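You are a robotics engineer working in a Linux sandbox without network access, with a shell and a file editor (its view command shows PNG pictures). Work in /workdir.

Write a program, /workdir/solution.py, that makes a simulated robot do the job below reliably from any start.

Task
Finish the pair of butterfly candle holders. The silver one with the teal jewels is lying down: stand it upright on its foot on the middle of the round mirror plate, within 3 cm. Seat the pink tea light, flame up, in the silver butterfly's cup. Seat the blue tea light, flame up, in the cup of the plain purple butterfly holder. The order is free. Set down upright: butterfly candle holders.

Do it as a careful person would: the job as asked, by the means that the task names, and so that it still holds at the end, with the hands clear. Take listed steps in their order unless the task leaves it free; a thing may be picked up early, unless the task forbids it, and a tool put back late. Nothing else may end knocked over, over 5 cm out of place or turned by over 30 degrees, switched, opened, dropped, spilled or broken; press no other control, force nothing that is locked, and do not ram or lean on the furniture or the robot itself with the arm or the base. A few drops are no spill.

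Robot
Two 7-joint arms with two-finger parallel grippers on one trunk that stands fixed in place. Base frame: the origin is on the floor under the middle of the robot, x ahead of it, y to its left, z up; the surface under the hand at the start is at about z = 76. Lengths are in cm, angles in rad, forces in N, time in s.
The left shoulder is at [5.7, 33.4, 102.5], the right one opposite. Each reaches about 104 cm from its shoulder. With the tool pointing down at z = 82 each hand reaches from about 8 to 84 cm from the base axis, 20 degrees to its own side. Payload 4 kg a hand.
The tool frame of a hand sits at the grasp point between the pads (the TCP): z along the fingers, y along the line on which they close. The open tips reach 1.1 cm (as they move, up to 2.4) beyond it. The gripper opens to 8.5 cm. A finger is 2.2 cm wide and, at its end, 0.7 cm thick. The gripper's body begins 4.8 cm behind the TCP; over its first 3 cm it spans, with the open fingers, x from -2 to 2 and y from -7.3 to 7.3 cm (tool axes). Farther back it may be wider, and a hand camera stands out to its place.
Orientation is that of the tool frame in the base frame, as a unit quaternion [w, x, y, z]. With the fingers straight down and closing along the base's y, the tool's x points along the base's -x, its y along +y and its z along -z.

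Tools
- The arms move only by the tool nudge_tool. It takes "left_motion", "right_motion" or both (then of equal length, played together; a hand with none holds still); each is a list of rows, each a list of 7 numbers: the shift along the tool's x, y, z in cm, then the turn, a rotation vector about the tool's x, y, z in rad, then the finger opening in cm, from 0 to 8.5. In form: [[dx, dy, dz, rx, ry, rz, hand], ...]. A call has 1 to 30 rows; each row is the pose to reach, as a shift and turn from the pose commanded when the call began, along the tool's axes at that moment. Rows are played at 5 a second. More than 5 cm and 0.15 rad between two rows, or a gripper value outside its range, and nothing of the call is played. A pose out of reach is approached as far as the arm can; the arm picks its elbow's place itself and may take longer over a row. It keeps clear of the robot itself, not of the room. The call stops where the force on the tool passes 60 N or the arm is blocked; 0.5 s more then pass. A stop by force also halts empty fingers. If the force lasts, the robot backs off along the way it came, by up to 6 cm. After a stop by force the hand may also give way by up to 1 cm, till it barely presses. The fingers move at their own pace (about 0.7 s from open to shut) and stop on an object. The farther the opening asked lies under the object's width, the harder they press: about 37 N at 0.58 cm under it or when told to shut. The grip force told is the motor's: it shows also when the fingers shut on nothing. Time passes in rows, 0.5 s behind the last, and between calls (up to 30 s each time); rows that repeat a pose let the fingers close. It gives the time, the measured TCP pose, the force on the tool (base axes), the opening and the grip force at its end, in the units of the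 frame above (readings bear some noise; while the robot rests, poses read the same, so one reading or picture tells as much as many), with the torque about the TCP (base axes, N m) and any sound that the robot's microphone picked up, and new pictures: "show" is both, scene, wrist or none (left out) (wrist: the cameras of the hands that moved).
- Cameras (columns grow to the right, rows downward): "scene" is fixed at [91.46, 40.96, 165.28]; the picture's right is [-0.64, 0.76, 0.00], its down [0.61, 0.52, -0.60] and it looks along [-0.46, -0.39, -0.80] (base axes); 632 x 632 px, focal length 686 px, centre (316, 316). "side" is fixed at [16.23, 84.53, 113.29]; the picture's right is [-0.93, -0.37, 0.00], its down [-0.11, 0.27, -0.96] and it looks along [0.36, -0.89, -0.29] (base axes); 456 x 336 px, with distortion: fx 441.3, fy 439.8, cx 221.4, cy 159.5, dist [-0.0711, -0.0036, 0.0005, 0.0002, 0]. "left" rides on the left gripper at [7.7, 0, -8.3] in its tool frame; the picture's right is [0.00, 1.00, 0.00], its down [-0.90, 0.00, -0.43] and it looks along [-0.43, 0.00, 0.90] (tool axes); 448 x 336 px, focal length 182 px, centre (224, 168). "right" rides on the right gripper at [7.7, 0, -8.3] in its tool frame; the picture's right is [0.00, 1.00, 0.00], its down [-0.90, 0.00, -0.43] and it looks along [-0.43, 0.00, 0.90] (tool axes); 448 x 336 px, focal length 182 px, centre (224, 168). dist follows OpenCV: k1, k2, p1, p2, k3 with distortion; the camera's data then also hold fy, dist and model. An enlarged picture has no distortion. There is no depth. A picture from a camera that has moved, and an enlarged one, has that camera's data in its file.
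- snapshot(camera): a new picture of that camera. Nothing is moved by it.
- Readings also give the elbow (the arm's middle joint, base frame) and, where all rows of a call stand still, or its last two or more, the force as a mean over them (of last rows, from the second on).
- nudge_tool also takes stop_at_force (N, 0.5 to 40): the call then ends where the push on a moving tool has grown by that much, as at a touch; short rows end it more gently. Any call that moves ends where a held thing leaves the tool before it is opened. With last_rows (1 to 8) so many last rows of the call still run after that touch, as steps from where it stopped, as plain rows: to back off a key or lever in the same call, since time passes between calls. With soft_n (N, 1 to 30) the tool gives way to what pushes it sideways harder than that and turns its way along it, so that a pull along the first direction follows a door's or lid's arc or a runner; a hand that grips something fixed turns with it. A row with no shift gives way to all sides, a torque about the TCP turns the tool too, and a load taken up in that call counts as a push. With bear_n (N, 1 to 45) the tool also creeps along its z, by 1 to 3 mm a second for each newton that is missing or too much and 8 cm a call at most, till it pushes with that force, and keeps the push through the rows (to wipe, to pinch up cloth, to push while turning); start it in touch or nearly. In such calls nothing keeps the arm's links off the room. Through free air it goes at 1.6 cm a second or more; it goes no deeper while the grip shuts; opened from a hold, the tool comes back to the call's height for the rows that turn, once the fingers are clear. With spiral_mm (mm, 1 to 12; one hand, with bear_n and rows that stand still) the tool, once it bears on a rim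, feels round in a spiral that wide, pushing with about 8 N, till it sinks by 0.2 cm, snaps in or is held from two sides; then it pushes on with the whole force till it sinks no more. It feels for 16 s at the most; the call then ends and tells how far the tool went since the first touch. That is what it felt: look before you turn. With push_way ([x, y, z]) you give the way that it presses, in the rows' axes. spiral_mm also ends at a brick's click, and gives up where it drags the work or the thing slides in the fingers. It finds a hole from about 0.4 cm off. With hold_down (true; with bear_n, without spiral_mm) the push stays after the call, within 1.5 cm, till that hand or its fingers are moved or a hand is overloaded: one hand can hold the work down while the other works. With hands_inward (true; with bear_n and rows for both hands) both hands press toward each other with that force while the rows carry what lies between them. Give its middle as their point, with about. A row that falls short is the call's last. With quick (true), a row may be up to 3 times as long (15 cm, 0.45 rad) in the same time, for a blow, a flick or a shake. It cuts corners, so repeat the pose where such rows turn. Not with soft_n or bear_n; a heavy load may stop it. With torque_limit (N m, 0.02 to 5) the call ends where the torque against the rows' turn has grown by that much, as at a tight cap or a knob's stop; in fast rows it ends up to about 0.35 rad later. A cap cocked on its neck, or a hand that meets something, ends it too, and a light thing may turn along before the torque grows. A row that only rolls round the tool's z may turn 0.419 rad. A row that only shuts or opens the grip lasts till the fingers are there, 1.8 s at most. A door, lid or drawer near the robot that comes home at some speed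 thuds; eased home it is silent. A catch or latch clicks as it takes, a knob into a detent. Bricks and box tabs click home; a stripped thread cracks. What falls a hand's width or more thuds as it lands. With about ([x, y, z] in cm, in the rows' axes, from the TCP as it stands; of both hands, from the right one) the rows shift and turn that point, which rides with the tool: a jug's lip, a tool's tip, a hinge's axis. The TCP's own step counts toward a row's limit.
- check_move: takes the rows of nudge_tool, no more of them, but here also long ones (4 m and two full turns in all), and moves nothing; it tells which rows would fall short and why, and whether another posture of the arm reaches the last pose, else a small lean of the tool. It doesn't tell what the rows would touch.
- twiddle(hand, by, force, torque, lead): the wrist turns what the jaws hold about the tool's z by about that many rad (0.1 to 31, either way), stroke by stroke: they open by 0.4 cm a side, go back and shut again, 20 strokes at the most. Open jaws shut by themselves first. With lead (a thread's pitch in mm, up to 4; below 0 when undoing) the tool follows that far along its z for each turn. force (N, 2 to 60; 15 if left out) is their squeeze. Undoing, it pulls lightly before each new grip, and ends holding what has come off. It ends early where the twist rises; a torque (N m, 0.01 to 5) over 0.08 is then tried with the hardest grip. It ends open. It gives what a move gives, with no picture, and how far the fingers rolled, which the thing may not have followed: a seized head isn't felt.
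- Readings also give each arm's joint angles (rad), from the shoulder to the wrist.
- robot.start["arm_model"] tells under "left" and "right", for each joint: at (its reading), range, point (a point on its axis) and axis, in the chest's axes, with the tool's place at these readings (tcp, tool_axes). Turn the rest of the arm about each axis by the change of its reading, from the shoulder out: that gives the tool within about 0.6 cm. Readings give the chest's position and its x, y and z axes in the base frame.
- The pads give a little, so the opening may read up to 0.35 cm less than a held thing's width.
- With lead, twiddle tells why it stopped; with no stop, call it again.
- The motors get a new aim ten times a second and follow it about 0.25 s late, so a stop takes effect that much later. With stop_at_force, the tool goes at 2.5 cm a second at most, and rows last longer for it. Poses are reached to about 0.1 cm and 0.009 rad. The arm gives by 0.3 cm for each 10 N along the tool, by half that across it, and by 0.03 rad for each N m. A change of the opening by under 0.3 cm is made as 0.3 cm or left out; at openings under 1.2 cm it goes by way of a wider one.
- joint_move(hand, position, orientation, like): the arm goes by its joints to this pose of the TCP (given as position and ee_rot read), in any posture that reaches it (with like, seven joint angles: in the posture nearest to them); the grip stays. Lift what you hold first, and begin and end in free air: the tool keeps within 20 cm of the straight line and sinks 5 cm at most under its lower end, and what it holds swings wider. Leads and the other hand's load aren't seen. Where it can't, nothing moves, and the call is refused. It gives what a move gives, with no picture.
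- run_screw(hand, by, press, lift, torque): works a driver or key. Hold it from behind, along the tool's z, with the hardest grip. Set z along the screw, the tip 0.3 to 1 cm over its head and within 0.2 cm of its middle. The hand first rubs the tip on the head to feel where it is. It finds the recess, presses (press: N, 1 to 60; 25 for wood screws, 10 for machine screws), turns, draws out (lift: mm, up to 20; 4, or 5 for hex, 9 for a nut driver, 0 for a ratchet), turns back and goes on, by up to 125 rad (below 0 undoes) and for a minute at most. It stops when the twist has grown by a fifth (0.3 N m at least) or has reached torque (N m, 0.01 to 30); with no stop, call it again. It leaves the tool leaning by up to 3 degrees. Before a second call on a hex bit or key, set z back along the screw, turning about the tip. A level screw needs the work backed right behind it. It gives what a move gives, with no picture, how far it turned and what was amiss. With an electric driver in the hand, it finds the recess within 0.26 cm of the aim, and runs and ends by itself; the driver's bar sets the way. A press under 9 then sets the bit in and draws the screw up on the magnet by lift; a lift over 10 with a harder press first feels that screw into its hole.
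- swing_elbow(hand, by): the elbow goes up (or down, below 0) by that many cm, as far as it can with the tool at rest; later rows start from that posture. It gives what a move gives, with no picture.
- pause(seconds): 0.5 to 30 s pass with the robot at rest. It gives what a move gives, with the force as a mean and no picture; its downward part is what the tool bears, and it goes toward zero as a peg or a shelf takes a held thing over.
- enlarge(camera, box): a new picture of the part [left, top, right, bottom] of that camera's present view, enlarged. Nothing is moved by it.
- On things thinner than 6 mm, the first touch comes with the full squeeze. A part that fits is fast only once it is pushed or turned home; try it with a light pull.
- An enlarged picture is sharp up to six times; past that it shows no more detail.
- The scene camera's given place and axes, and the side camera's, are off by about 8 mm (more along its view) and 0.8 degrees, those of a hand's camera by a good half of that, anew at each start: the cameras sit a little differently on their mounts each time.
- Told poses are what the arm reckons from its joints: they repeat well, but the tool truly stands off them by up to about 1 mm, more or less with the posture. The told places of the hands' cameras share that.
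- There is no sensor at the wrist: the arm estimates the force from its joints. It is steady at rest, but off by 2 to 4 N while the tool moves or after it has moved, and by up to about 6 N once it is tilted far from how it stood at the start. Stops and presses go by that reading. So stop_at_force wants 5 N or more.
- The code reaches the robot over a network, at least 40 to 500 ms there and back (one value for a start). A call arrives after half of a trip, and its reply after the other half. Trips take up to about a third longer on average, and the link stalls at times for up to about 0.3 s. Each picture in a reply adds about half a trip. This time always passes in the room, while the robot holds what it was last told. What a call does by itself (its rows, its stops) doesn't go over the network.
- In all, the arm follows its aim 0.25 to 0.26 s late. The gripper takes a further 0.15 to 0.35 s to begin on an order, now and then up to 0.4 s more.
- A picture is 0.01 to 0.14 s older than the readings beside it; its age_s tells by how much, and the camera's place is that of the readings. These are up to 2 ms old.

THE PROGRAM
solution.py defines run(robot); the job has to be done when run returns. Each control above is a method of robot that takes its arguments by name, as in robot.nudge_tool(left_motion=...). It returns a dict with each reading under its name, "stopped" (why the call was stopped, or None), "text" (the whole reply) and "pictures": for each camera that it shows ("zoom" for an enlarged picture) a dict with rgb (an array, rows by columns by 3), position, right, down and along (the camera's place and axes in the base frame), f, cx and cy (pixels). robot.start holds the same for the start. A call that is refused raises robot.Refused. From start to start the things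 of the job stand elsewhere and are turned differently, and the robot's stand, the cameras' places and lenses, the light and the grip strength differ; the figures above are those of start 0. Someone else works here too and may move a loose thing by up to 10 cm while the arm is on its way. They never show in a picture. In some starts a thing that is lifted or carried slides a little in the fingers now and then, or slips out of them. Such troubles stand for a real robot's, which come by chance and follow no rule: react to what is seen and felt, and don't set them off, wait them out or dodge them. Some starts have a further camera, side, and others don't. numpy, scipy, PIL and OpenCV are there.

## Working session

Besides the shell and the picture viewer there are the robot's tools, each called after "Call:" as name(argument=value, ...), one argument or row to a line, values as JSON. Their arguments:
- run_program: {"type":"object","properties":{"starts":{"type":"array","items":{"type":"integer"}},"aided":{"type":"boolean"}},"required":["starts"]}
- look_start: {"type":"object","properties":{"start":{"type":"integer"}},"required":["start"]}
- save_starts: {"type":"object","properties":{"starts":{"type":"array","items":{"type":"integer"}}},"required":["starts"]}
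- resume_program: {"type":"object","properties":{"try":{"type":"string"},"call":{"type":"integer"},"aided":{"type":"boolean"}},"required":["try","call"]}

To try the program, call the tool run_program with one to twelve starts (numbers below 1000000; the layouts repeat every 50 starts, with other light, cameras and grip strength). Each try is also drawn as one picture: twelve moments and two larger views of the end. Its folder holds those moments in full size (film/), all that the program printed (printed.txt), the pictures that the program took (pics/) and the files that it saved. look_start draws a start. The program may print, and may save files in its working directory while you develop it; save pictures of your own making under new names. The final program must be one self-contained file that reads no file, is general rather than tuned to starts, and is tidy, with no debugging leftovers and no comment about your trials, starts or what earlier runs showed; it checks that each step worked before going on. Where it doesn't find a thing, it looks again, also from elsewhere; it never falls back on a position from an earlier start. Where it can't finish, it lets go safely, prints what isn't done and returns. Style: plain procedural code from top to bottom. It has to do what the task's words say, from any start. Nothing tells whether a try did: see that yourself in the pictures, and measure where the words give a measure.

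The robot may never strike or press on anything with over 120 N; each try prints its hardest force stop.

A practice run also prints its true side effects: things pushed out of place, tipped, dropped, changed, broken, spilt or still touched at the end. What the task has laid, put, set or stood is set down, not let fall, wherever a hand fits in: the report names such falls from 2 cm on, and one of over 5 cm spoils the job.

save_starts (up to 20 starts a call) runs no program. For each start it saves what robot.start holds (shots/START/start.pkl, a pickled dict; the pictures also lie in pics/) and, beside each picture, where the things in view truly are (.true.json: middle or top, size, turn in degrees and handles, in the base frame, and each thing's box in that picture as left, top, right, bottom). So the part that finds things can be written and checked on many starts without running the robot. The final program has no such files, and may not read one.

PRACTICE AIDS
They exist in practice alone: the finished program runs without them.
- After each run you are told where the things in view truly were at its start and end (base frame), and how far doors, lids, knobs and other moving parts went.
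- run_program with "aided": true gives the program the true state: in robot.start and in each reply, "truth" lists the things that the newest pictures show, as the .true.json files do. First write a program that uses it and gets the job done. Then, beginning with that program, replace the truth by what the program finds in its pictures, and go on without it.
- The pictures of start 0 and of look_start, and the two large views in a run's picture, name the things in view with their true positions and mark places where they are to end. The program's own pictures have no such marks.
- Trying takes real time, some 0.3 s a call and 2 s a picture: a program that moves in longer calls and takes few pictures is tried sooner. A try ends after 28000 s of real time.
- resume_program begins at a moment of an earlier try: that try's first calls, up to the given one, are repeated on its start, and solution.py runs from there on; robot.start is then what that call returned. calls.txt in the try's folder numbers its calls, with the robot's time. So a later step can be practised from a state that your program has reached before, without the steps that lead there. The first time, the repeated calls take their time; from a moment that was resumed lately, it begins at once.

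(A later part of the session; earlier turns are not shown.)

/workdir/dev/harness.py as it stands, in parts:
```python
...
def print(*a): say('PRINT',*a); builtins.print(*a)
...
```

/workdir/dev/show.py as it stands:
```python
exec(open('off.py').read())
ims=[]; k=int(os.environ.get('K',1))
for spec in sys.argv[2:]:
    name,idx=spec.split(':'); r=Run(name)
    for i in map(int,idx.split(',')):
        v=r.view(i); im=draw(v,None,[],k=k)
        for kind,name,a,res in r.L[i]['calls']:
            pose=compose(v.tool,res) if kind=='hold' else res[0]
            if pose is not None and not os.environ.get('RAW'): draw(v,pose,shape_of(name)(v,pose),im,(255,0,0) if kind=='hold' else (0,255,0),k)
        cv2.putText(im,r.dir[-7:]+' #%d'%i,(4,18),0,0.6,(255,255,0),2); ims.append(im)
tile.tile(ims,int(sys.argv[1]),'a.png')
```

```bash
cd /workdir/dev; cut -c1-170 ../runs/015_start17/log.txt | head -150
```

```text
   0 calib left 0.92 [-0.4   0.1  -0.04]
   0 calib right 0.88 [-0.75 -0.16  0.21]
  10   table True [ 40.28 -84.67  76.  ] [0.32 0.1 ]
  10     search mirror r #4 share 0.49 err [-0.1   0.13  0.05] 0.2deg (stale)
  10   find mirror True [55.6  -6.67 76.  ] tilt 0.00 err [-0.1   0.13  0.05] 0.2deg (stale)
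  10     search purple r #5 share 0.46 err [ 0.14  0.06 -0.07] 0.2deg
  10   find purple True [ 44.52 -32.28  80.78] tilt 0.00 err [ 0.14  0.06 -0.07] 0.2deg
  10     search silver l #6 share 0.41 err [-0.23  0.05  0.48] 1.2deg
  10   find silver True [77.67  0.35 79.7 ] tilt 1.95 err [-0.23  0.05  0.48] 1.2deg
  10     search blue l #7 share 0.57 err [ 0.04 -0.38  1.09] 0.4deg BAD
  10   find blue True [47.44 39.52 78.24] tilt 0.01 err [ 0.04 -0.38  1.09] 0.4deg BAD
  10     search pink l #8 share 0.57 err [-0.22  0.28  1.18] 1.0deg BAD
  10   find pink True [56.78  7.18 78.33] tilt 0.02 err [-0.22  0.28  1.18] 1.0deg BAD
  10 JOB blue left into None score 1.00 chain 1.00 cost 0.00 goal [49.28 18.   76.  ] 90 cpu 27
  67     track blue l #9 share 0.57 err [ 0.29 -0.05  0.29] 0.0deg
  72     track blue l #10 share 0.63 err [ 0.21 -0.03  0.15] 0.1deg
  76     track blue l #11 share 0.60 err [ 0.19 -0.02  0.08] 0.3deg
  87     hold blue #12 gap 3.52 [-0.63  0.02  0.72] [-0.61 -4.84  0.06] err [-0.38 -0.08 -0.64] 4.9deg
  90     stop left stopped in row 6 (left hand): the held thing left the tool; the commanded pose is now the  [49.57 17.94 80.63] [0.8, 0.3, 0.2]
  99 PRINT Setback: the left arm stopped: stopped in row 6 (left hand): the held thing left the tool; the commanded pose is now the measured one
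 120   find mirror True [55.6  -6.67 76.  ] tilt 0.00 err [-0.1   0.13  0.05] 0.2deg (stale)
 120   find purple True [ 44.52 -32.28  80.78] tilt 0.00 err [ 0.14  0.06 -0.07] 0.2deg
 120   find silver True [77.67  0.35 79.7 ] tilt 1.95 err [-0.23  0.05  0.48] 1.2deg
 120   find blue True [49.23 17.95 77.2 ] tilt 0.00 err [ 0.23 -0.05  0.05] 0.0deg
 120   find pink True [56.78  7.18 78.33] tilt 0.02 err [-0.22  0.28  1.18] 1.0deg BAD
 120 JOB blue right into purple score 1.00 chain 0.81 cost 0.00 goal [ 46.5  -31.55  76.33] -130 cpu 32
 158     track blue r #20 share 0.35 err [0.04 0.13 0.02] 0.3deg
 163     track blue r #21 share 0.33 err [-0.    0.1   0.01] 0.2deg
 168     track blue r #22 share 0.43 err [-0.01  0.07 -0.01] 5.7deg
 180 PRINT Setback: the blue tea light is not held right
 195   find mirror True [55.6  -6.67 76.  ] tilt 0.00 err [-0.1   0.13  0.05] 0.2deg (stale)
 195   find purple True [ 44.52 -32.28  80.78] tilt 0.00 err [ 0.14  0.06 -0.07] 0.2deg
 195   find silver True [77.67  0.35 79.7 ] tilt 1.95 err [-0.23  0.05  0.48] 1.2deg
 195     search blue l #30 share 0.31 err [ 0.18 -0.23  0.03] 0.1deg
 195     search blue r #31 share 0.26 err [-0.15  0.3   0.05] 0.1deg
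 195   find blue True [49.18 17.77 77.18] tilt 0.00 err [ 0.18 -0.23  0.03] 0.1deg
 195   find pink True [56.78  7.18 78.33] tilt 0.02 err [-0.22  0.28  1.18] 1.0deg BAD
 195 JOB blue right into purple score 1.00 chain 0.83 cost 0.00 goal [ 46.5  -31.55  76.33] -10 cpu 41
 237     track blue r #33 share 0.38 err [ 0.28 -0.39 -0.98] 7.9deg BAD
 242     track blue r #34 share 0.47 err [ 0.25 -0.4  -0.75] 6.2deg
 246     track blue r #35 share 0.48 err [ 0.25 -0.41 -0.49] 4.7deg
 259 PRINT Setback: the blue tea light is not held right
 272   find mirror True [55.6  -6.67 76.  ] tilt 0.00 err [-0.1   0.13  0.05] 0.2deg (stale)
 272   find purple True [ 44.52 -32.28  80.78] tilt 0.00 err [ 0.14  0.06 -0.07] 0.2deg
 272   find silver True [77.67  0.35 79.7 ] tilt 1.95 err [-0.23  0.05  0.48] 1.2deg
 272     search blue l #43 share 0.26 err [-0.12  0.08  0.02] 0.1deg
 272     search blue r #44 share 0.26 err [-0.08 -0.73  0.48] 137.4deg BAD
 272   find blue False   err [ 0.25 -0.41 -0.49] 4.7deg
 272   find pink True [56.78  7.18 78.33] tilt 0.02 err [-0.22  0.28  1.18] 1.0deg BAD
 302     search blue l #50 share 0.25 err [-0.27  0.06  0.05] 0.1deg
 302     search blue r #51 share 0.25 err [-0.11 -0.56  0.4 ] 140.7deg BAD
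 302   find blue False   err [ 0.25 -0.41 -0.49] 4.7deg
 332     search blue l #55 share 0.21 err [ 0.12 -0.22  0.04] 0.1deg
 332   find blue False   err [ 0.25 -0.41 -0.49] 4.7deg
 343     search blue l #60 share 0.25 err [ 0.03 -0.26  0.01] 0.1deg
 343     search blue r #61 share 0.19 err [0.18 0.13 0.04] 0.1deg
 343   find blue False   err [ 0.25 -0.41 -0.49] 4.7deg
 343 JOB silver right into None score 0.83 chain 0.83 cost 0.00 goal [55.6  -6.67 76.3 ] 90 cpu 59
 379     track silver r #62 share 0.43 err [-0.01 -0.04  0.07] 0.3deg
 384     track silver r #63 share 0.40 err [-0.02  0.    0.06] 0.2deg
 388     track silver r #64 share 0.40 err [0.02 0.04 0.04] 0.4deg
 405     hold silver #65 gap 7.36 [-0.07 -0.03 -0.14] [ 0.97 -3.04 -0.44] err [-0.08  0.02  0.03] 0.6deg
 410     stop right stopped in row 8 (right hand): the force on the tool changed by as much as was asked; the  [55.64 -8.33 79.52] [-2.0, -5.5, 2.2]
 410   let go at [0.04 0.05 0.07] stopped in row 8 (right hand): the force on the tool changed by as much as was asked; the commanded pose now lies on the row's line, as 
 416     track silver r #66 share 0.45 err [-0.04  0.03  0.03] 0.3deg
 430   find mirror True [55.6  -6.67 76.  ] tilt 0.00 err [-0.1   0.13  0.05] 0.2deg (stale)
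 430   find purple True [ 44.52 -32.28  80.78] tilt 0.00 err [ 0.14  0.06 -0.07] 0.2deg
 430   find silver True [55.66 -7.87 81.18] tilt 0.01 err [-0.04  0.03  0.03] 0.3deg
 430     search blue l #72 share 0.24 err [-0.31 -0.09  0.04] 0.1deg
 430     search blue r #73 share 0.20 err [-0.25  0.36  0.04] 0.2deg
 430   find blue False   
 430   find pink True [56.78  7.18 78.33] tilt 0.02 err [-0.22  0.28  1.18] 1.0deg BAD
 452     search blue l #77 share 0.23 err [-0.26  0.05  0.04] 0.1deg
 452     search blue r #78 share 0.26 err [-0.15 -0.45  0.23] 140.9deg BAD
 452   find blue False   
 470     search blue l #81 share 0.24 err [ 0.13 -0.21  0.04] 0.1deg
 470   find blue False   
 482     search blue l #84 share 0.34 err [ 0.07 -0.45 -0.96] 5.1deg BAD
 482     search blue r #85 share 0.20 err [-0.19  0.33  0.05] 0.0deg
 482   find blue True [49.07 17.55 76.19] tilt 0.09 err [ 0.07 -0.45 -0.96] 5.1deg BAD
 482 JOB blue right into purple score 1.00 chain 1.00 cost 0.02 goal [ 46.5  -31.55  76.33] -160 cpu 78
 513     track blue r #86 share 0.49 err [-0.03  1.32 -1.99] 2.4deg BAD
 518     track blue r #87 share 0.45 err [-0.01  1.12 -1.46] 2.0deg BAD
 523     track blue r #88 share 0.47 err [-0.02  1.19 -1.04] 1.5deg BAD
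 536 PRINT Setback: the blue tea light is not held right
 550   find mirror True [55.6  -6.67 76.  ] tilt 0.00 err [-0.1   0.13  0.05] 0.2deg (stale)
 550   find purple True [ 44.52 -32.28  80.78] tilt 0.00 err [ 0.14  0.06 -0.07] 0.2deg
 550   find silver True [55.66 -7.87 81.18] tilt 0.01 err [-0.04  0.03  0.03] 0.3deg
 550     search blue l #96 share 0.24 err [-0.11  0.18  0.06] 0.0deg
 550     search blue r #97 share 0.20 err [-0.2   0.29  0.04] 0.1deg
 550     search blue l #98 share 0.27 err [-0.09 -0.3   0.03] 0.1deg
 550     search blue r #99 share 0.25 err [-0.12 -0.78  0.51] 137.4deg BAD
 550   find blue False   err [ 0.08  1.19 -1.04] 1.5deg BAD
 550   find pink True [56.78  7.18 78.33] tilt 0.02 err [-0.22  0.28  1.18] 1.0deg BAD
 586     search blue l #105 share 0.24 err [-0.26  0.04  0.05] 0.1deg
 586     search blue r #106 share 0.18 err [-0.18  0.27  0.03] 0.1deg
 586     search blue l #107 share 0.24 err [-0.25  0.05  0.05] 0.1deg
 586     search blue r #108 share 0.20 err [-0.18  0.28  0.03] 0.1deg
 586   find blue False   err [ 0.08  1.19 -1.04] 1.5deg BAD
 611     search blue l #112 share 0.23 err [ 0.13 -0.21  0.05] 0.1deg
 611     search blue l #113 share 0.31 err [-0.17 -0.22 -0.52] 8.0deg BAD
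 611   find blue True [48.73 17.78 76.63] tilt 0.14 err [-0.17 -0.22 -0.52] 8.0deg BAD
 611 JOB pink left into silver score 1.00 chain 0.90 cost 0.00 goal [55.69 -5.79 76.72] 180 cpu 101
 636     track pink l #114 share 0.62 err [ 0.15 -0.03  0.3 ] 0.3deg
 642     track pink l #115 share 0.57 err [ 0.08 -0.03  0.14] 0.1deg
 646     track pink l #116 share 0.60 err [ 0.1  -0.02  0.06] 0.1deg
 658     track silver l #117 share 0.55 err [-0.04  0.01  0.02] 0.4deg
 658     hold pink #117 gap 3.52 [-0.18  0.01  0.74] [-0.19 -0.6   0.05] err [ 0.06 -0.29 -0.21] 0.8deg
 664     track silver l #118 share 0.67 err [-0.01  0.05 -0.02] 0.4deg
 664     hold pink #118 gap 3.52 [-0.23  0.01  0.78] [-0.16 -1.15  0.02] err [-0.01 -0.23 -0.23] 1.3deg
 669     stop left stopped in row 10 (left hand): the force on the tool changed by as much as was asked; the  [55.71 -5.03 81.39] [-1.6, 0.8, -0.4]
 671     stop left stopped in row 5 (left hand): the force on the tool changed by as much as was asked; the c [55.72 -4.96 81.41] [0.0, 0.6, -0.8]
 673     track silver l #119 share 0.72 err [ 0.02  0.09 -0.03] 0.3deg
 673     hold pink #119 gap 3.52 [-0.22  0.01  0.76] [-0.05 -1.02 -0.03] err [ 0.04 -0.24 -0.23] 2.2deg
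 678     stop left stopped in row 8 (left hand): the force on the tool changed by as much as was asked; the c [55.7  -5.13 81.38] [-0.7, 1.0, -0.4]
 680     stop left stopped in row 4 (left hand): the force on the tool changed by as much as was asked; the c [55.73 -5.15 81.37] [-0.4, 0.6, -0.1]
 682     track silver l #120 share 0.68 err [ 0.05  0.02 -0.02] 0.6deg
 682     hold pink #120 gap 3.52 [-0.25  0.01  0.8 ] [-0.03 -1.22 -0.04] err [ 0.09 -0.33 -0.23] 1.3deg
 687     stop left stopped in row 8 (left hand): the force on the tool changed by as much as was asked; the c [55.81 -4.95 81.4 ] [-0.8, 0.9, 1.2]
 689     stop left stopped in row 4 (left hand): the force on the tool changed by as much as was asked; the c [55.86 -4.97 81.4 ] [-1.6, 0.6, 0.4]
 691     track silver l #121 share 0.65 err [-0.03  0.07 -0.04] 1.2deg
 691     hold pink #121 gap 3.52 [-0.24  0.01  0.79] [-0.12 -1.05  0.  ] err [ 0.06 -0.27 -0.31] 1.4deg
 696     stop left stopped in row 7 (left hand): the force on the tool changed by as much as was asked; the c [55.92 -5.11 81.38] [0.9, 0.0, 0.6]
 698     stop left stopped in row 4 (left hand): the force on the tool changed by as much as was asked; the c [55.94 -5.12 81.38] [0.5, 0.1, 0.9]
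 700     track silver l #122 share 0.68 err [-0.01  0.06 -0.04] 0.5deg
 700     hold pink #122 gap 3.52 [-0.22  0.01  0.77] [-0.06 -0.77 -0.02] err [ 0.   -0.27 -0.24] 1.2deg
 705     stop left stopped in row 7 (left hand): the force on the tool changed by as much as was asked; the c [55.68 -5.15 81.55] [0.6, -0.6, 0.9]
 707     track silver l #123 share 0.67 err [-0.01  0.06 -0.02] 0.3deg
 707     hold pink #123 gap 3.52 [-0.11  0.    1.05] [ 0.03  3.75 -0.05] err [ 0.13 -0.27 -0.3 ] 6.0deg
 713   let go at [-0.03 -0.32  0.37] None
 718     track silver l #124 share 0.74 err [-0.    0.02  0.07] 0.1deg
 718     track pink l #124 share 0.60 err [0.04 0.04 0.07] 0.1deg
 732   find mirror True [55.6  -6.67 76.  ] tilt 0.00 err [-0.1   0.13  0.05] 0.2deg (stale)
 732   find purple True [ 44.52 -32.28  80.78] tilt 0.00 err [ 0.14  0.06 -0.07] 0.2deg
 732   find silver True [55.8  -8.08 81.22] tilt 0.00 err [-0.    0.02  0.07] 0.1deg
 732     search blue l #132 share 0.28 err [-0.06 -0.34  0.03] 0.1deg
 732     search blue r #133 share 0.20 err [-0.25  0.3   0.05] 0.1deg
 732   find blue False   err [-0.17 -0.22 -0.52] 8.0deg BAD
 732   find pink True [55.84 -5.96 77.92] tilt 0.00 err [0.04 0.04 0.07] 0.1deg
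 753     search blue l #139 share 0.23 err [-0.22  0.07  0.05] 0.1deg
 753     search blue r #140 share 0.27 err [-0.08 -0.36  0.14] 141.1deg BAD
 753   find blue False   err [-0.17 -0.22 -0.52] 8.0deg BAD
 772     search blue l #144 share 0.21 err [-0.21 -0.13  0.04] 0.1deg
 772   find blue False   err [-0.17 -0.22 -0.52] 8.0deg BAD
 785     search blue l #149 share 0.23 err [-0.19  0.13  0.04] 0.1deg
 785     search blue r #150 share 0.18 err [-0.11  0.29  0.05] 0.0deg
 785   find blue False   err [-0.17 -0.22 -0.52] 8.0deg BAD
 785 PRINT Setback: nothing can be done with what is in view
 800   find mirror True [55.6  -6.67 76.  ] tilt 0.00 err [-0.1   0.13  0.05] 0.2deg
 800     search purple r #154 share 0.50 err [ 0.04  0.04 -0.05] 0.4deg
```

View /workdir/runs/015_start17/film.png

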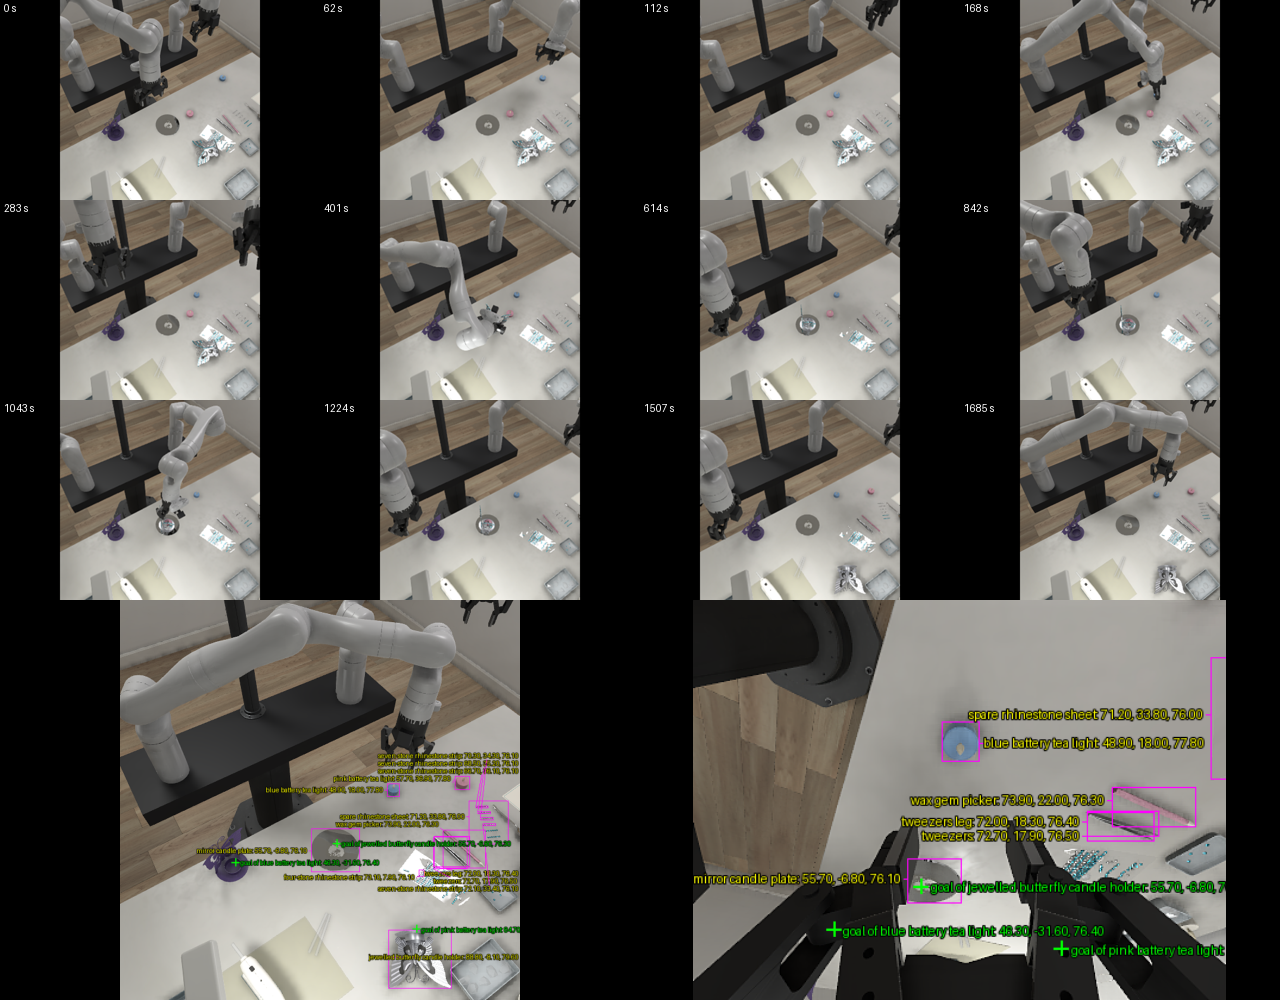

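```bash
cd /workdir/dev; python3 show.py 3 015_start17:7,9,11,12,20,22,30,35,118; sed -n 150,400p ../runs/015_start17/log.txt | grep -v 'find \(mirror\|purple\)' | cut -c1-150 | grep -v 'search blue' | head -120
```

```text
 800     search purple r #154 share 0.50 err [ 0.04  0.04 -0.05] 0.4deg
 800   find silver True [55.8  -8.08 81.22] tilt 0.00 err [-0.    0.02  0.07] 0.1deg
 800   find blue False   
 800   find pink True [55.84 -5.96 77.92] tilt 0.00 err [0.04 0.04 0.07] 0.1deg
 823   find blue False   
 836   find blue False   
 848   find blue False   
 848 PRINT Setback: nothing can be done with what is in view
 867     search mirror r #173 share 0.20 err [ 21.83 -51.95   0.05] 0.1deg BAD (stale)
 867     search mirror l #174 share 0.16 err [23.35 33.76  0.05] 0.0deg BAD (stale)
 867     search mirror l #175 share 0.26 err [22.02 19.44  0.05] 0.1deg BAD (stale)
 867     search purple r #176 share 0.51 err [-0.03 -0.01 -0.05] 0.6deg
 867     search silver l #177 share 0.40 err [14.66 23.41 -2.87] 128.7deg BAD
 867   find silver True [70.46 15.31 78.28] tilt 1.69 err [14.66 23.41 -2.87] 128.7deg BAD
 867   find blue False   
 867     search pink l #179 share 0.09 err [20.7  27.04 -0.12] 131.6deg BAD
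 867     search pink l #180 share 0.09 err [18.05 26.28 -0.04] 90.0deg BAD
 867   find pink False   err [0.04 0.04 0.07] 0.1deg
 892   find blue False   
 892   find pink True [55.84 -5.96 77.92] tilt 0.00 err [0.04 0.04 0.07] 0.1deg
 906   find blue False   
 928   find blue False   
 928 PRINT Setback: nothing can be done with what is in view
 942     search mirror r #198 share 0.50 err [-0.04 -0.02 -0.03] 0.3deg
 942     search purple r #199 share 0.53 err [ 0.04  0.02 -0.07] 0.3deg
 942     search silver l #200 share 0.68 err [21.97 14.96 -0.34] 124.0deg BAD
 942   find silver True [77.77  6.86 80.81] tilt 0.00 err [21.97 14.96 -0.34] 124.0deg BAD
 942   find blue False   
 942     search pink r #203 share 0.33 err [-0.01 -0.03  0.1 ] 147.2deg BAD
 942     search pink l #204 share 0.48 err [ 0.07 -0.31 -0.3 ] 0.3deg
 942   find pink True [55.87 -6.31 77.55] tilt 0.01 err [ 0.07 -0.31 -0.3 ] 0.3deg
 962   find blue False   
 980   find blue False   
 999   find blue False   
 999 JOB pink left into None score 1.00 chain 1.00 cost 0.00 goal [49.28  9.   76.  ] 90 cpu 201
1041     track pink l #216 share 0.43 err [-0.06  0.03 -0.19] 0.3deg
1043     stop left stopped in row 5 (left hand): the force on the tool changed by as much as was asked; the c [55.68 -6.35 86.77] [0.6, -1.2, 0.5]
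1051 PRINT Setback: the left arm stopped: stopped in row 5 (left hand): the force on the tool changed by as much as was asked; the commanded pose now 
1067     search silver l #221 share 0.33 err [19.26 17.73 -0.18] 129.3deg BAD
1067   find silver True [74.96  9.23 80.97] tilt 0.05 err [19.26 17.73 -0.18] 129.3deg BAD
1067   find blue True [48.98 17.39 74.59] tilt 0.11 err [ 0.08 -0.61 -2.56] 6.5deg BAD
1067   find pink True [55.74 -6.27 77.66] tilt 0.01 err [ 0.04  0.03 -0.19] 0.3deg
1067 JOB pink left into silver score 1.00 chain 0.85 cost 0.05 goal [73.11  7.87 76.62] 99 cpu 215
1098     track pink l #226 share 0.28 err [ 0.19  0.12 -0.29] 0.1deg
1107 PRINT Setback: the pink tea light is not where it was
1120     search silver r #231 share 0.40 err [ 0.04  0.09 -0.01] 0.7deg
1120     search silver l #232 share 0.65 err [-0.02 -0.02  0.07] 0.4deg
1120   find silver True [55.66 -8.72 81.22] tilt 0.01 err [-0.02 -0.02  0.07] 0.4deg
1120   find blue True [48.97 17.56 75.11] tilt 0.14 err [ 0.07 -0.44 -2.04] 8.1deg BAD
1120     search pink r #237 share 0.47 err [-0.06 -0.01  0.14] 0.2deg
1120   find pink True [55.74 -6.51 77.99] tilt 0.00 err [-0.06 -0.01  0.14] 0.2deg
1120 JOB pink left into None score 0.71 chain 0.66 cost 0.13 goal [57.28  9.   76.  ] 90 cpu 231
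1151     track silver l #238 share 0.60 err [0.09 0.04 0.06] 0.2deg
1151     track pink l #238 share 0.56 err [ 0.05 -0.04  0.05] 0.1deg
1160 PRINT Setback: the pink tea light lies otherwise than it seemed
1171   find silver True [55.77 -8.66 81.21] tilt 0.00 err [0.09 0.04 0.06] 0.2deg
1171   find blue False   err [ 0.07 -0.44 -2.04] 8.1deg BAD
1171   find pink True [55.85 -6.54 77.9 ] tilt 0.00 err [ 0.05 -0.04  0.05] 0.1deg
1186   find blue False   err [ 0.07 -0.44 -2.04] 8.1deg BAD
1206   find blue False   err [ 0.07 -0.44 -2.04] 8.1deg BAD
1226   find blue False   err [ 0.07 -0.44 -2.04] 8.1deg BAD
1226 PRINT Setback: nothing can be done with what is in view
1239     search purple r #268 share 0.44 err [ 0.06  0.01 -0.06] 0.2deg
1239   find silver True [55.77 -8.66 81.21] tilt 0.00 err [0.09 0.04 0.06] 0.2deg
1239   find blue False   
1239   find pink True [55.85 -6.54 77.9 ] tilt 0.00 err [ 0.05 -0.04  0.05] 0.1deg
1263   find blue False   
1282   find blue False   
1295   find blue False   
1295 PRINT Setback: nothing can be done with what is in view
1309     search purple r #287 share 0.49 err [ 0.05  0.05 -0.05] 0.4deg
1309   find silver True [55.77 -8.66 81.21] tilt 0.00 err [0.09 0.04 0.06] 0.2deg
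1309   find blue False   
1309   find pink True [55.85 -6.54 77.9 ] tilt 0.00 err [ 0.05 -0.04  0.05] 0.1deg
1331   find blue False   
1344   find blue False   
1356   find blue False   
1356 PRINT Setback: nothing can be done with what is in view
1372     search mirror r #305 share 0.21 err [ 21.83 -52.57   0.08] 0.2deg BAD (stale)
1372     search mirror l #306 share 0.31 err [17.58 18.61  0.05] 0.0deg BAD (stale)
1372     search mirror l #307 share 0.23 err [22.41 19.53  0.04] 0.1deg BAD (stale)
1372     search mirror l #308 share 0.12 err [23.94 33.85  0.06] 0.0deg BAD (stale)
1372     search purple r #309 share 0.51 err [-0.02  0.01 -0.04] 0.8deg
1372     search silver l #310 share 0.27 err [16.23 17.99 -0.05] 32.5deg BAD
1372   find silver False   err [0.09 0.04 0.06] 0.2deg
1372   find blue False   
1372     search pink l #312 share 0.08 err [17.26 26.78 -0.04] 90.0deg BAD
1372   find pink False   err [ 0.05 -0.04  0.05] 0.1deg
1398   find silver True [55.77 -8.66 81.21] tilt 0.00 err [0.09 0.04 0.06] 0.2deg
1398   find blue True [49.02 17.46 75.8 ] tilt 0.09 err [ 0.12 -0.54 -1.35] 5.0deg BAD
1398   find pink True [55.85 -6.54 77.9 ] tilt 0.00 err [ 0.05 -0.04  0.05] 0.1deg
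1398 JOB silver right into None score 0.83 chain 0.83 cost 0.00 goal [73.28 11.81 76.3 ] 90 cpu 294
1428     track silver r #319 share 0.43 err [ 0.06  0.12 -0.01] 0.3deg
1432     track silver r #320 share 0.42 err [ 0.05  0.08 -0.01] 0.3deg
1437     track silver r #321 share 0.39 err [ 0.05  0.08 -0.  ] 0.3deg
1450     hold silver #322 gap 7.36 [-0.83  0.   -0.7 ] [  0.38 -19.82  -0.24] err [0.05 0.07 0.01] 0.5deg
1454     stop right stopped in row 4 (right hand): the force on the tool changed by as much as was asked; the  [73.34  9.82 80.29] [-4.5, -4.0, 1.4]
1454   let go at [ 0.07 -0.07  0.78] stopped in row 4 (right hand): the force on the tool changed by as much as was asked; the commanded pose now lies
1460     track silver r #323 share 0.04 err [-0.12  8.24 -7.99] 19.4deg BAD
1470 PRINT Setback: the silver holder is not where it was
1490     search mirror l #327 share 0.30 err [17.58 18.56  0.05] 0.0deg BAD (stale)
1490     search mirror r #328 share 0.20 err [ 22.25 -52.5    0.01] 0.2deg BAD (stale)
1490     search mirror l #329 share 0.25 err [22.34 19.5   0.04] 0.1deg BAD (stale)
1490     search mirror r #330 share 0.13 err [ -9.23 -20.94   0.05] 0.0deg BAD (stale)
1490     search mirror r #331 share 0.20 err [ 14.72 -50.76   0.05] 0.1deg BAD (stale)
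1490     search silver l #333 share 0.23 err [-13.    17.71   0.14] 99.7deg BAD
1490     search silver r #334 share 0.30 err [-13.26  19.69  -2.11] 165.1deg BAD
1490   find silver True [75.88 11.36 78.84] tilt 1.73 err [-13.26  19.69  -2.11] 165.1deg BAD
1490   find blue False   err [ 0.12 -0.54 -1.35] 5.0deg BAD
1490     search pink l #337 share 0.49 err [ 0.   -0.02  0.07] 0.2deg
1490   find pink True [57.7  36.88 77.22] tilt 0.00 err [ 0.   -0.02  0.07] 0.2deg
1519   find blue False   err [ 0.12 -0.54 -1.35] 5.0deg BAD
1533   find blue False   err [ 0.12 -0.54 -1.35] 5.0deg BAD
1550   find blue False   err [ 0.12 -0.54 -1.35] 5.0deg BAD
1550 PRINT Setback: nothing can be done with what is in view
1566     search mirror l #358 share 0.24 err [17.49 18.8   0.05] 0.0deg BAD
1566     search mirror r #359 share 0.53 err [-0.04 -0.   -0.05] 0.3deg
1566     search purple r #360 share 0.52 err [ 0.05  0.02 -0.07] 0.4deg
1566     search silver l #361 share 0.37 err [-13.35  16.11  -2.34] 167.9deg BAD
1566   find silver True [75.79  7.78 78.61] tilt 1.72 err [-13.35  16.11  -2.34] 167.9deg BAD
```

View /workdir/dev/a.png

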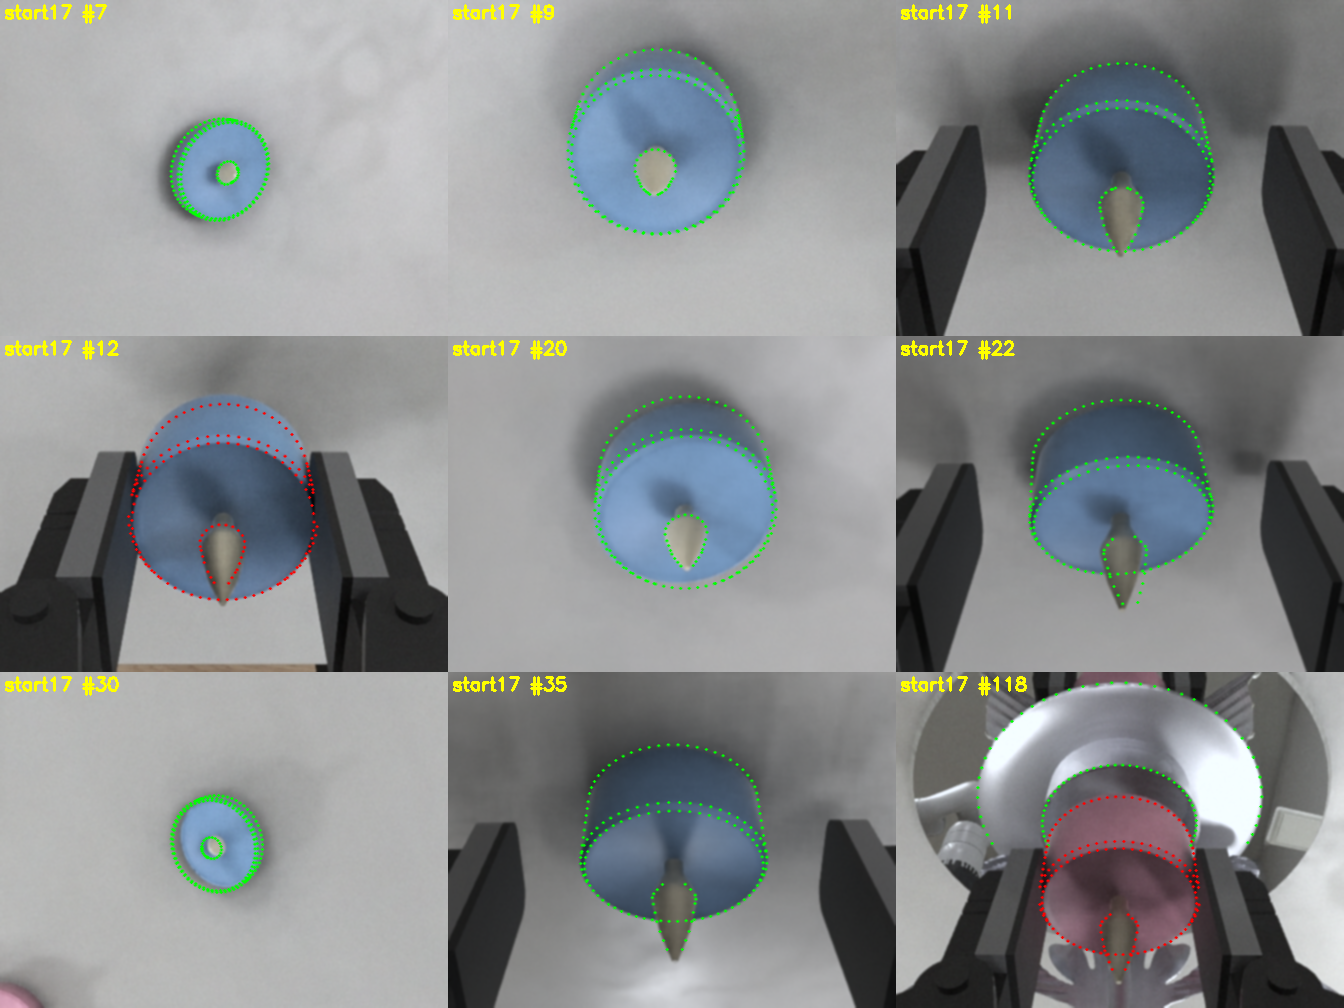

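```bash
cd /workdir/runs; for d in 015_* 013_* 012_*; do echo $d; grep -E 'hold (blue|pink)' $d/log.txt | cut -c1-120 | awk '!s[$3]++'; done; head -c 3000 015_start17/calls.txt; ls 015_start17
```

```text
015_start17
  87     hold blue #12 gap 3.52 [-0.63  0.02  0.72] [-0.61 -4.84  0.06] err [-0.38 -0.08 -0.64] 4.9deg
 658     hold pink #117 gap 3.52 [-0.18  0.01  0.74] [-0.19 -0.6   0.05] err [ 0.06 -0.29 -0.21] 0.8deg
015_start18
  70     hold blue #12 gap 3.67 [-0.04  0.01  0.13] [-0.18 -0.11  0.06] err [-0.01 -0.01 -0.  ] 0.3deg
 240     hold pink #37 gap 3.76 [-0.04  0.    0.09] [-0.02 -0.23  0.  ] err [-0.04 -0.06 -0.02] 0.4deg
015_start19
  87     hold blue #14 gap 3.77 [-0.03  0.   -0.01] [0.01 0.06 0.  ] err [-0.01 -0.04  0.04] 0.3deg
 318     hold pink #52 gap 3.74 [-0.09 -0.    0.05] [-0.15  0.02  0.08] err [-0.03  0.03 -0.04] 0.3deg
015_start20
  88     hold blue #12 gap 3.72 [-0.02  0.    0.03] [ 0.01  0.37 -0.02] err [ 0.01 -0.04 -0.05] 0.5deg
 325     hold pink #48 gap 3.67 [-0.11  0.    0.13] [-0.04  0.09  0.02] err [ 0.02 -0.   -0.11] 0.1deg
015_start6
  90     hold blue #14 gap 3.69 [-0.02  0.    0.25] [ 0.04  0.43 -0.02] err [ 0.03 -0.09  0.01] 0.3deg
 356     hold pink #60 gap 3.72 [-0.08 -0.    0.12] [ 0.34  0.02 -0.18] err [-0.01 -0.08 -0.  ] 0.4deg
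015_start8
  81     hold blue #14 gap 3.73 [-0.12  0.    0.01] [-0.01  0.05 -0.01] err [ 0.01 -0.02 -0.  ] 0.1deg
 266     hold pink #39 gap 3.73 [ 0.02 -0.01 -0.06] [ 0.03 -0.51 -0.04] err [0.06 0.05 0.1 ] 2.0deg
013_start10
  83     hold blue #13 gap 3.75 [-0.08 -0.    0.06] [-0.08 -0.57 -0.  ] err [-0.15 -0.01 -0.04] 0.4deg
 423     hold pink #65 gap 3.73 [ 0.05 -0.01  0.07] [-0.16 -0.1   0.1 ] err [-0.15  0.02 -0.03] 0.6deg
013_start11
  82     hold blue #14 gap 3.66 [-0.02  0.01  0.45] [-0.09  0.46 -0.04] err [-0.06 -0.08 -0.02] 0.3deg
 333     hold pink #54 gap 3.66 [-0.03 -0.01  0.08] [ 0.04 -0.57  0.03] err [-0.11 -0.08 -0.08] 0.7deg
013_start3
  92     hold blue #15 gap 3.72 [-0.09  0.01  0.1 ] [-0.07 -0.49 -0.  ] err [-0.06 -0.1  -0.16] 0.6deg
 480     hold pink #67 gap 3.72 [-0.13  0.01  0.11] [-0.02 -0.06 -0.03] err [-0.15 -0.07 -0.1 ] 0.7deg
013_start5
  77     hold blue #12 gap 3.72 [-0.06  0.01  0.12] [-0.34 -0.67 -0.01] err [-0.02 -0.   -0.1 ] 0.7deg
 454     hold pink #64 gap 3.72 [-0.06  0.01  0.11] [-0.26 -0.49  0.1 ] err [-0.05  0.22 -0.04] 0.7deg
013_start6
 226     hold blue #43 gap 3.69 [-0.02  0.    0.46] [-0.1  -2.4   0.05] err [-0.03  0.15  0.01] 4.0deg
013_start8
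 281     hold pink #50 gap 3.76 [-0.1  -0.01  0.09] [ 0.18 -0.57 -0.05] err [0.02 0.12 0.01] 0.9deg
012_start1
 112     hold blue #16 gap 3.72 [-0.15 -0.    0.11] [-0.06 -0.58  0.01] err [-0.01 -0.01 -0.09] 0.6deg
 392     hold pink #54 gap 3.69 [-0.1  -0.    0.24] [ 0.   -1.01  0.02] err [-0.09 -0.18 -0.05] 2.4deg
1 2.7 s joint_move
2 4.5 s joint_move
3 6.1 s joint_move
4 8.2 s joint_move
5 9.5 s pause
6 9.8 s snapshot
7 10.3 s snapshot
8 11.9 s enlarge
9 12.6 s enlarge
10 14.0 s enlarge
11 19.8 s enlarge
12 20.5 s enlarge
13 43.6 s joint_move
14 45.6 s joint_move
15 52.1 s joint_move
16 53.6 s joint_move
17 55.6 s nudge_tool
18 62.2 s joint_move
19 63.7 s joint_move
20 65.8 s joint_move
21 67.1 s pause
22 67.4 s enlarge
23 70.7 s nudge_tool
24 72.0 s pause
25 72.3 s enlarge
26 75.1 s nudge_tool
27 76.4 s pause
28 76.6 s enlarge
29 78.2 s nudge_tool
30 80.2 s nudge_tool
31 81.3 s nudge_tool
32 85.0 s nudge_tool
33 85.9 s nudge_tool
34 87.2 s pause
35 87.5 s enlarge
36 90.2 s nudge_tool
37 92.0 s pause
38 94.0 s nudge_tool
39 99.1 s nudge_tool
40 105.6 s joint_move
41 109.9 s joint_move
42 112.4 s joint_move
43 116.4 s joint_move
44 118.7 s joint_move
45 120.0 s pause
46 120.2 s snapshot
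47 120.6 s snapshot
48 121.0 s enlarge
49 121.5 s enlarge
50 121.9 s enlarge
51 122.3 s enlarge
52 122.7 s enlarge
53 132.4 s joint_move
54 138.4 s joint_move
55 141.3 s joint_move
56 143.4 s joint_move
57 145.4 s nudge_tool
58 149.5 s joint_move
59 151.9 s joint_move
60 155.7 s joint_move
61 157.1 s joint_move
62 158.4 s pause
63 158.7 s enlarge
64 161.9 s nudge_tool
65 163.2 s pause
66 163.5 s enlarge
67 166.4 s nudge_tool
68 167.7 s pause
69 168.0 s enlarge
70 169.5 s nudge_tool
71 171.5 s nudge_tool
72 173.3 s pause
73 175.1 s nudge_tool
74 180.3 s nudge_tool
75 182.9 s joint_move
76 185.6 s joint_move
77 188.3 s joint_move
78 192.6 s joint_move
79 193.8 s joint_move
80 195.1 s pause
81 195.3 s snapshot
82 195.8 s snapshot
83 196.2 s enlarge
84 196.6 s enlarge
85 197.0 s enlarge
86 197.5 s enlarge
87 197.9 s enlarge
88 198.5 s enlarge
89 200.3 s enlarge
90 202.1 s enlarge
91 211.7 s joint_move
92 214.1 s joint_move
93 216.6 s nudge_tool
94 222.6 s joint_move
95 228.4 s joint_move
96 231.5 s joint_move
97 234.7 s joint_move
98 235.9 s joint_move
99 237.2 s pause
100 237.4 s enlarge
101 240.6 s nudge_tool
102 241.9 s pause
103 242.2 s enlarge
104 245.1 s nudge_tool
105 246.3 s pause
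106 246.6 s enlarge
107 248.2 s nudge_tool
108 250.3 s nudge_tool
109 252.1 s pause
110 253.9 s nudge_tool
111 259.0 s nudge_tool
112 262.4 s joint_move
113 265.8 s joint_move
114 268.1 s joint_move
115 271.0 s joint_move
116 272.3 s pause
117 272.6 s snapshot
118 273.0 s snapshot
119 273.4 s enlarge
120 273.9 s enlarge
121 274.3 s enlarge
122 274.7 s enlarge
123 275.1 s enlarge
124 275.6 s enlarge
125 277.4 s enlarge
126 279.3 s enlarge
127 283.2 s joint_move
128 286.6 s joint_move
129 289.2 s joint_move
130 292.6 s joint_move
131 294.4 s joint_move
132 295.8 s joint_move
133 298.6 s joint_move
134 300.9 s joint_move
135 302.2 s pause
136 302.5 s snapshot
137 302.9 s snapshot
138 303.3 s enlarge
139 303.8 s enlarge
140 304.3 s enlarge
141 306.1 s enlarge
142 311.0 s joint_move
143 315.0 s joint_move
144 321.8 s joint_move
145 328.4 s joint_move
146 330.3 s joint_move
147 331.6 s pause
148 331calls.txt
film
film.png
log.txt
pics
printed.txt
solution.py
views.pkl
```

```bash
cd /workdir; cat > solution.py <<'EOF'
import numpy as np
def run(robot):
    s=robot.start
    hand=min(("left","right"),key=lambda h:s[h+"_position"][2])
    def grip(g,n=4):
        r=robot.nudge_tool(**{hand+"_motion":[[0,0,0,0,0,0,g]]*n}); return r[hand+"_finger_gap"],r[hand+"_grip_force"]
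    out=[]
    for g in (3.9,3.8,3.75,3.7,3.65,3.6,3.5,3.4,3.3,3.2,3.0,0,0,3.7,3.6):
        grip(4.6); a=grip(g); r=robot.pause(seconds=4); out.append("%.2f: %.2f %.0fN (%.2f %.0fN)"%(g,*a,r[hand+"_finger_gap"],r[hand+"_grip_force"]))
    print(hand,"; ".join(out))
EOF
grep -n -B3 -A3 'nudge' runs/015_start18/calls.txt | sed -n 1,30p | tr '\n' ';'; grep -n 'track blue' runs/015_start18/log.txt | head -3
```

```text
12-12 26.8 s joint_move;13-13 33.4 s joint_move;14-14 37.1 s joint_move;15:15 39.1 s nudge_tool;16-16 41.9 s joint_move;17-17 43.4 s joint_move;18-18 45.1 s joint_move;19-19 46.4 s pause;20-20 46.7 s enlarge;21:21 50.1 s nudge_tool;22-22 51.4 s pause;23-23 51.7 s enlarge;24:24 54.5 s nudge_tool;25-25 55.8 s pause;26-26 56.0 s enlarge;27:27 57.6 s nudge_tool;28:28 59.5 s nudge_tool;29:29 60.7 s nudge_tool;30:30 66.9 s nudge_tool;31:31 69.0 s nudge_tool;32-32 70.3 s pause;33-33 70.7 s enlarge;34:34 73.1 s nudge_tool;35:35 75.1 s nudge_tool;36-36 76.3 s pause;37-37 76.6 s enlarge;38:38 78.9 s nudge_tool;39:39 81.1 s nudge_tool;40:40 82.9 s nudge_tool;41:41 85.3 s nudge_tool;15:  46     track blue r #9 share 0.55 err [-0.1  -0.03  0.22] 0.1deg
16:  51     track blue r #10 share 0.53 err [-0.06 -0.06  0.1 ] 0.2deg
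17:  56     track blue r #11 share 0.54 err [-0.09 -0.05  0.03] 0.2deg
```

Call:
resume_program(
  try="015_start17",
  call=29,
  aided=true,
)

```text
start 17: the program ran to its end; ended at 210 s after 45 calls; force stops 0; side effects: tealight broken; picture: runs/016_start17/film.png
truly, at the start (base frame, cm): jewelled butterfly candle holder middle [77.9, 0.3, 77.8], turned 154.0 degrees; mirror candle plate top [55.7, -6.8, 76.3], turned 109.0 degrees; pink battery tea light middle [57.0, 6.9, 77.8], turned 170.0 degrees; tea light cup top [80.1, 4.7, 79.0], turned 154.0 degrees; blue battery tea light middle [47.4, 39.9, 77.8], turned -162.0 degrees; plain holder cup top [46.3, -31.6, 76.4], turned -62.0 degrees; mirror candle plate middle [55.7, -6.8, 76.1], turned 109.0 degrees; plain butterfly candle holder middle [45.6, -31.9, 81.4], turned -70.0 degrees; hot glue stick middle [71.7, -22.3, 76.5], turned 123.0 degrees; hot glue stick middle [72.7, -21.6, 76.5], turned 128.0 degrees; hot glue stick middle [71.9, -39.0, 87.3], turned 10.0 degrees; glue gun switch middle [73.9, -38.6, 89.3], slid to 0.0 (shut 0.0, open 0.7); glue gun trigger middle [75.8, -38.3, 83.8], slid to -0.0 (shut 0.0, open 0.8); cordless glue gun middle [77.6, -38.0, 82.5], turned 10.0 degrees; silicone glue mat middle [76.7, -34.4, 76.1], turned -88.0 degrees; clear cabochon middle [78.1, 7.8, 76.2], turned -90.0 degrees
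truly, at the end (base frame, cm): jewelled butterfly candle holder middle [77.9, 0.3, 77.8], turned 154.0 degrees; mirror candle plate top [55.7, -6.8, 76.3], turned 109.0 degrees; pink battery tea light middle [57.0, 6.9, 77.8], turned 170.0 degrees; tea light cup top [80.1, 4.7, 79.0], turned 154.0 degrees; blue battery tea light middle [47.4, 39.9, 77.8], turned -163.0 degrees; plain holder cup top [46.3, -31.6, 76.4], turned -62.0 degrees; seven-stone rhinestone strip middle [69.0, 29.1, 76.1], turned -86.0 degrees; gift card middle [70.5, 49.0, 76.0], turned -87.0 degrees; seven-stone rhinestone strip middle [71.0, 29.3, 76.1], turned -86.0 degrees; seven-stone rhinestone strip middle [73.0, 29.4, 76.1], turned -86.0 degrees; spare rhinestone sheet middle [74.0, 29.5, 76.0], turned -86.0 degrees; seven-stone rhinestone strip middle [75.0, 29.6, 76.1], turned -86.0 degrees; teaspoon middle [75.0, 38.0, 76.7], turned -2.0 degrees; seven-stone rhinestone strip middle [77.0, 29.7, 76.1], turned -86.0 degrees; wax gem picker middle [74.0, 21.5, 76.3], turned -4.0 degrees; tweezers leg middle [72.0, 18.3, 76.4], turned to -0.0 degrees (shut 0.0, open 4.0)
truly, parts that move: glue gun switch slides from 0 (shut) to 7 (open) mm: 0 at the start, 0 to 0 on the way, 0 at the end; glue gun trigger slides from 0 (shut) to 8 (open) mm: -0 at the start, -0 to -0 on the way, -0 at the end; lamp arm turns from -60 (shut) to 60 (open) degrees: 0 at the start, 0 to 0 on the way, 0 at the end; tweezers leg turns from 0 (shut) to 4 (open) degrees: -0 at the start, -0 to -0 on the way, -0 at the end
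left 3.90: 3.92 0N (3.92 0N); 3.80: 3.84 0N (3.84 0N); 3.75: 3.76 1N (3.76 1N); 3.70: 3.76 3N (3.76 3N); 3.65: 3.76 4N (3.76 3N); 3.60: 3.76 4N (3.76 4N); 3.50: 3.76 6N (3.76 7N); 3.40: 3.76 10N (3.76 10N); 3.30: 3.76 15N (3.76 14N); 3.20: 3.72 18N (3.72 19N); 3.00: 3.72 26N (3.72 26N); 0.00: 3.32 38N (3.25 38N); 0.00: 3.25 39N (3.25 38N); 3.70: 3.69 0N (3.69 0N); 3.60: 3.60 0N (3.60 0N)
```

Call:
resume_program(
  try="015_start18",
  call=27,
  aided=true,
)

```text
start 18: the program ran to its end; ended at 190 s after 45 calls; force stops 0; side effects: tealight is still touched; picture: runs/017_start18/film.png
truly, at the start (base frame, cm): jewelled butterfly candle holder middle [77.9, 5.3, 77.8], turned 154.0 degrees; mirror candle plate top [59.3, -8.9, 76.3], turned -9.0 degrees; pink battery tea light middle [46.0, 32.2, 77.8], turned 22.0 degrees; tea light cup top [80.1, 9.7, 79.0], turned 154.0 degrees; blue battery tea light middle [61.0, 18.8, 77.8], turned -123.0 degrees; plain holder cup top [58.7, -42.7, 76.4], turned 11.0 degrees; hot glue stick middle [71.9, -34.0, 87.3], turned 10.0 degrees; mirror candle plate middle [59.3, -8.9, 76.1], turned -9.0 degrees; glue gun trigger middle [75.8, -33.3, 83.8], slid to -0.0 (shut 0.0, open 0.8); cordless glue gun middle [77.6, -33.0, 82.5], turned 10.0 degrees; hot glue stick middle [71.7, -17.3, 76.5], turned 123.0 degrees; plain butterfly candle holder middle [58.8, -43.5, 81.4], turned 3.0 degrees; hot glue stick middle [72.7, -16.6, 76.5], turned 128.0 degrees; tweezers leg middle [72.0, 23.3, 76.4], turned to -0.0 degrees (shut 0.0, open 4.0); tweezers middle [72.7, 22.9, 76.5], turned 7.0 degrees; seven-stone rhinestone strip middle [69.0, 34.1, 76.1], turned -86.0 degrees
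truly, at the end (base frame, cm): jewelled butterfly candle holder middle [77.9, 5.3, 77.8], turned 154.0 degrees; mirror candle plate top [59.3, -8.9, 76.3], turned -9.0 degrees; pink battery tea light middle [46.0, 32.2, 77.8], turned 22.0 degrees; tea light cup top [80.1, 9.7, 79.0], turned 154.0 degrees; blue battery tea light middle [61.0, 18.8, 77.9], turned -123.0 degrees; plain holder cup top [58.7, -42.7, 76.4], turned 11.0 degrees; three-stone rhinestone strip middle [72.2, 16.2, 76.1], turned 121.0 degrees; tweezers middle [72.7, 22.9, 76.5], turned 7.0 degrees; tweezers leg middle [72.0, 23.3, 76.4], turned to -0.0 degrees (shut 0.0, open 4.0); three-stone rhinestone strip middle [73.1, 16.8, 76.1], turned 108.0 degrees; three-stone rhinestone strip middle [74.1, 17.2, 76.1], turned 113.0 degrees; four-stone rhinestone strip middle [73.1, 13.0, 76.1], turned 106.0 degrees; four-stone rhinestone strip middle [73.6, 13.3, 76.1], turned 107.0 degrees; four-stone rhinestone strip middle [74.1, 13.5, 76.1], turned 105.0 degrees; wax gem picker middle [74.0, 26.5, 76.3], turned -4.0 degrees; four-stone rhinestone strip middle [73.7, 11.0, 76.1], turned 106.0 degrees
truly, parts that move: glue gun trigger slides from 0 (shut) to 8 (open) mm: -0 at the start, -0 to -0 on the way, -0 at the end; tweezers leg turns from 0 (shut) to 4 (open) degrees: -0 at the start, -0 to -0 on the way, -0 at the end; lamp arm turns from -60 (shut) to 60 (open) degrees: 0 at the start, 0 to 0 on the way, 0 at the end
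right 3.90: 3.92 0N (3.92 0N); 3.80: 3.84 0N (3.84 0N); 3.75: 3.72 0N (3.72 0N); 3.70: 3.72 0N (3.72 0N); 3.65: 3.72 2N (3.72 2N); 3.60: 3.72 3N (3.72 4N); 3.50: 3.72 6N (3.72 6N); 3.40: 3.67 13N (3.67 14N); 3.30: 3.67 19N (3.67 19N); 3.20: 3.67 22N (3.67 22N); 3.00: 3.67 34N (3.67 34N); 0.00: 3.67 36N (3.67 35N); 0.00: 3.67 36N (3.67 36N); 3.70: 3.72 2N (3.72 1N); 3.60: 3.72 3N (3.72 3N)
```

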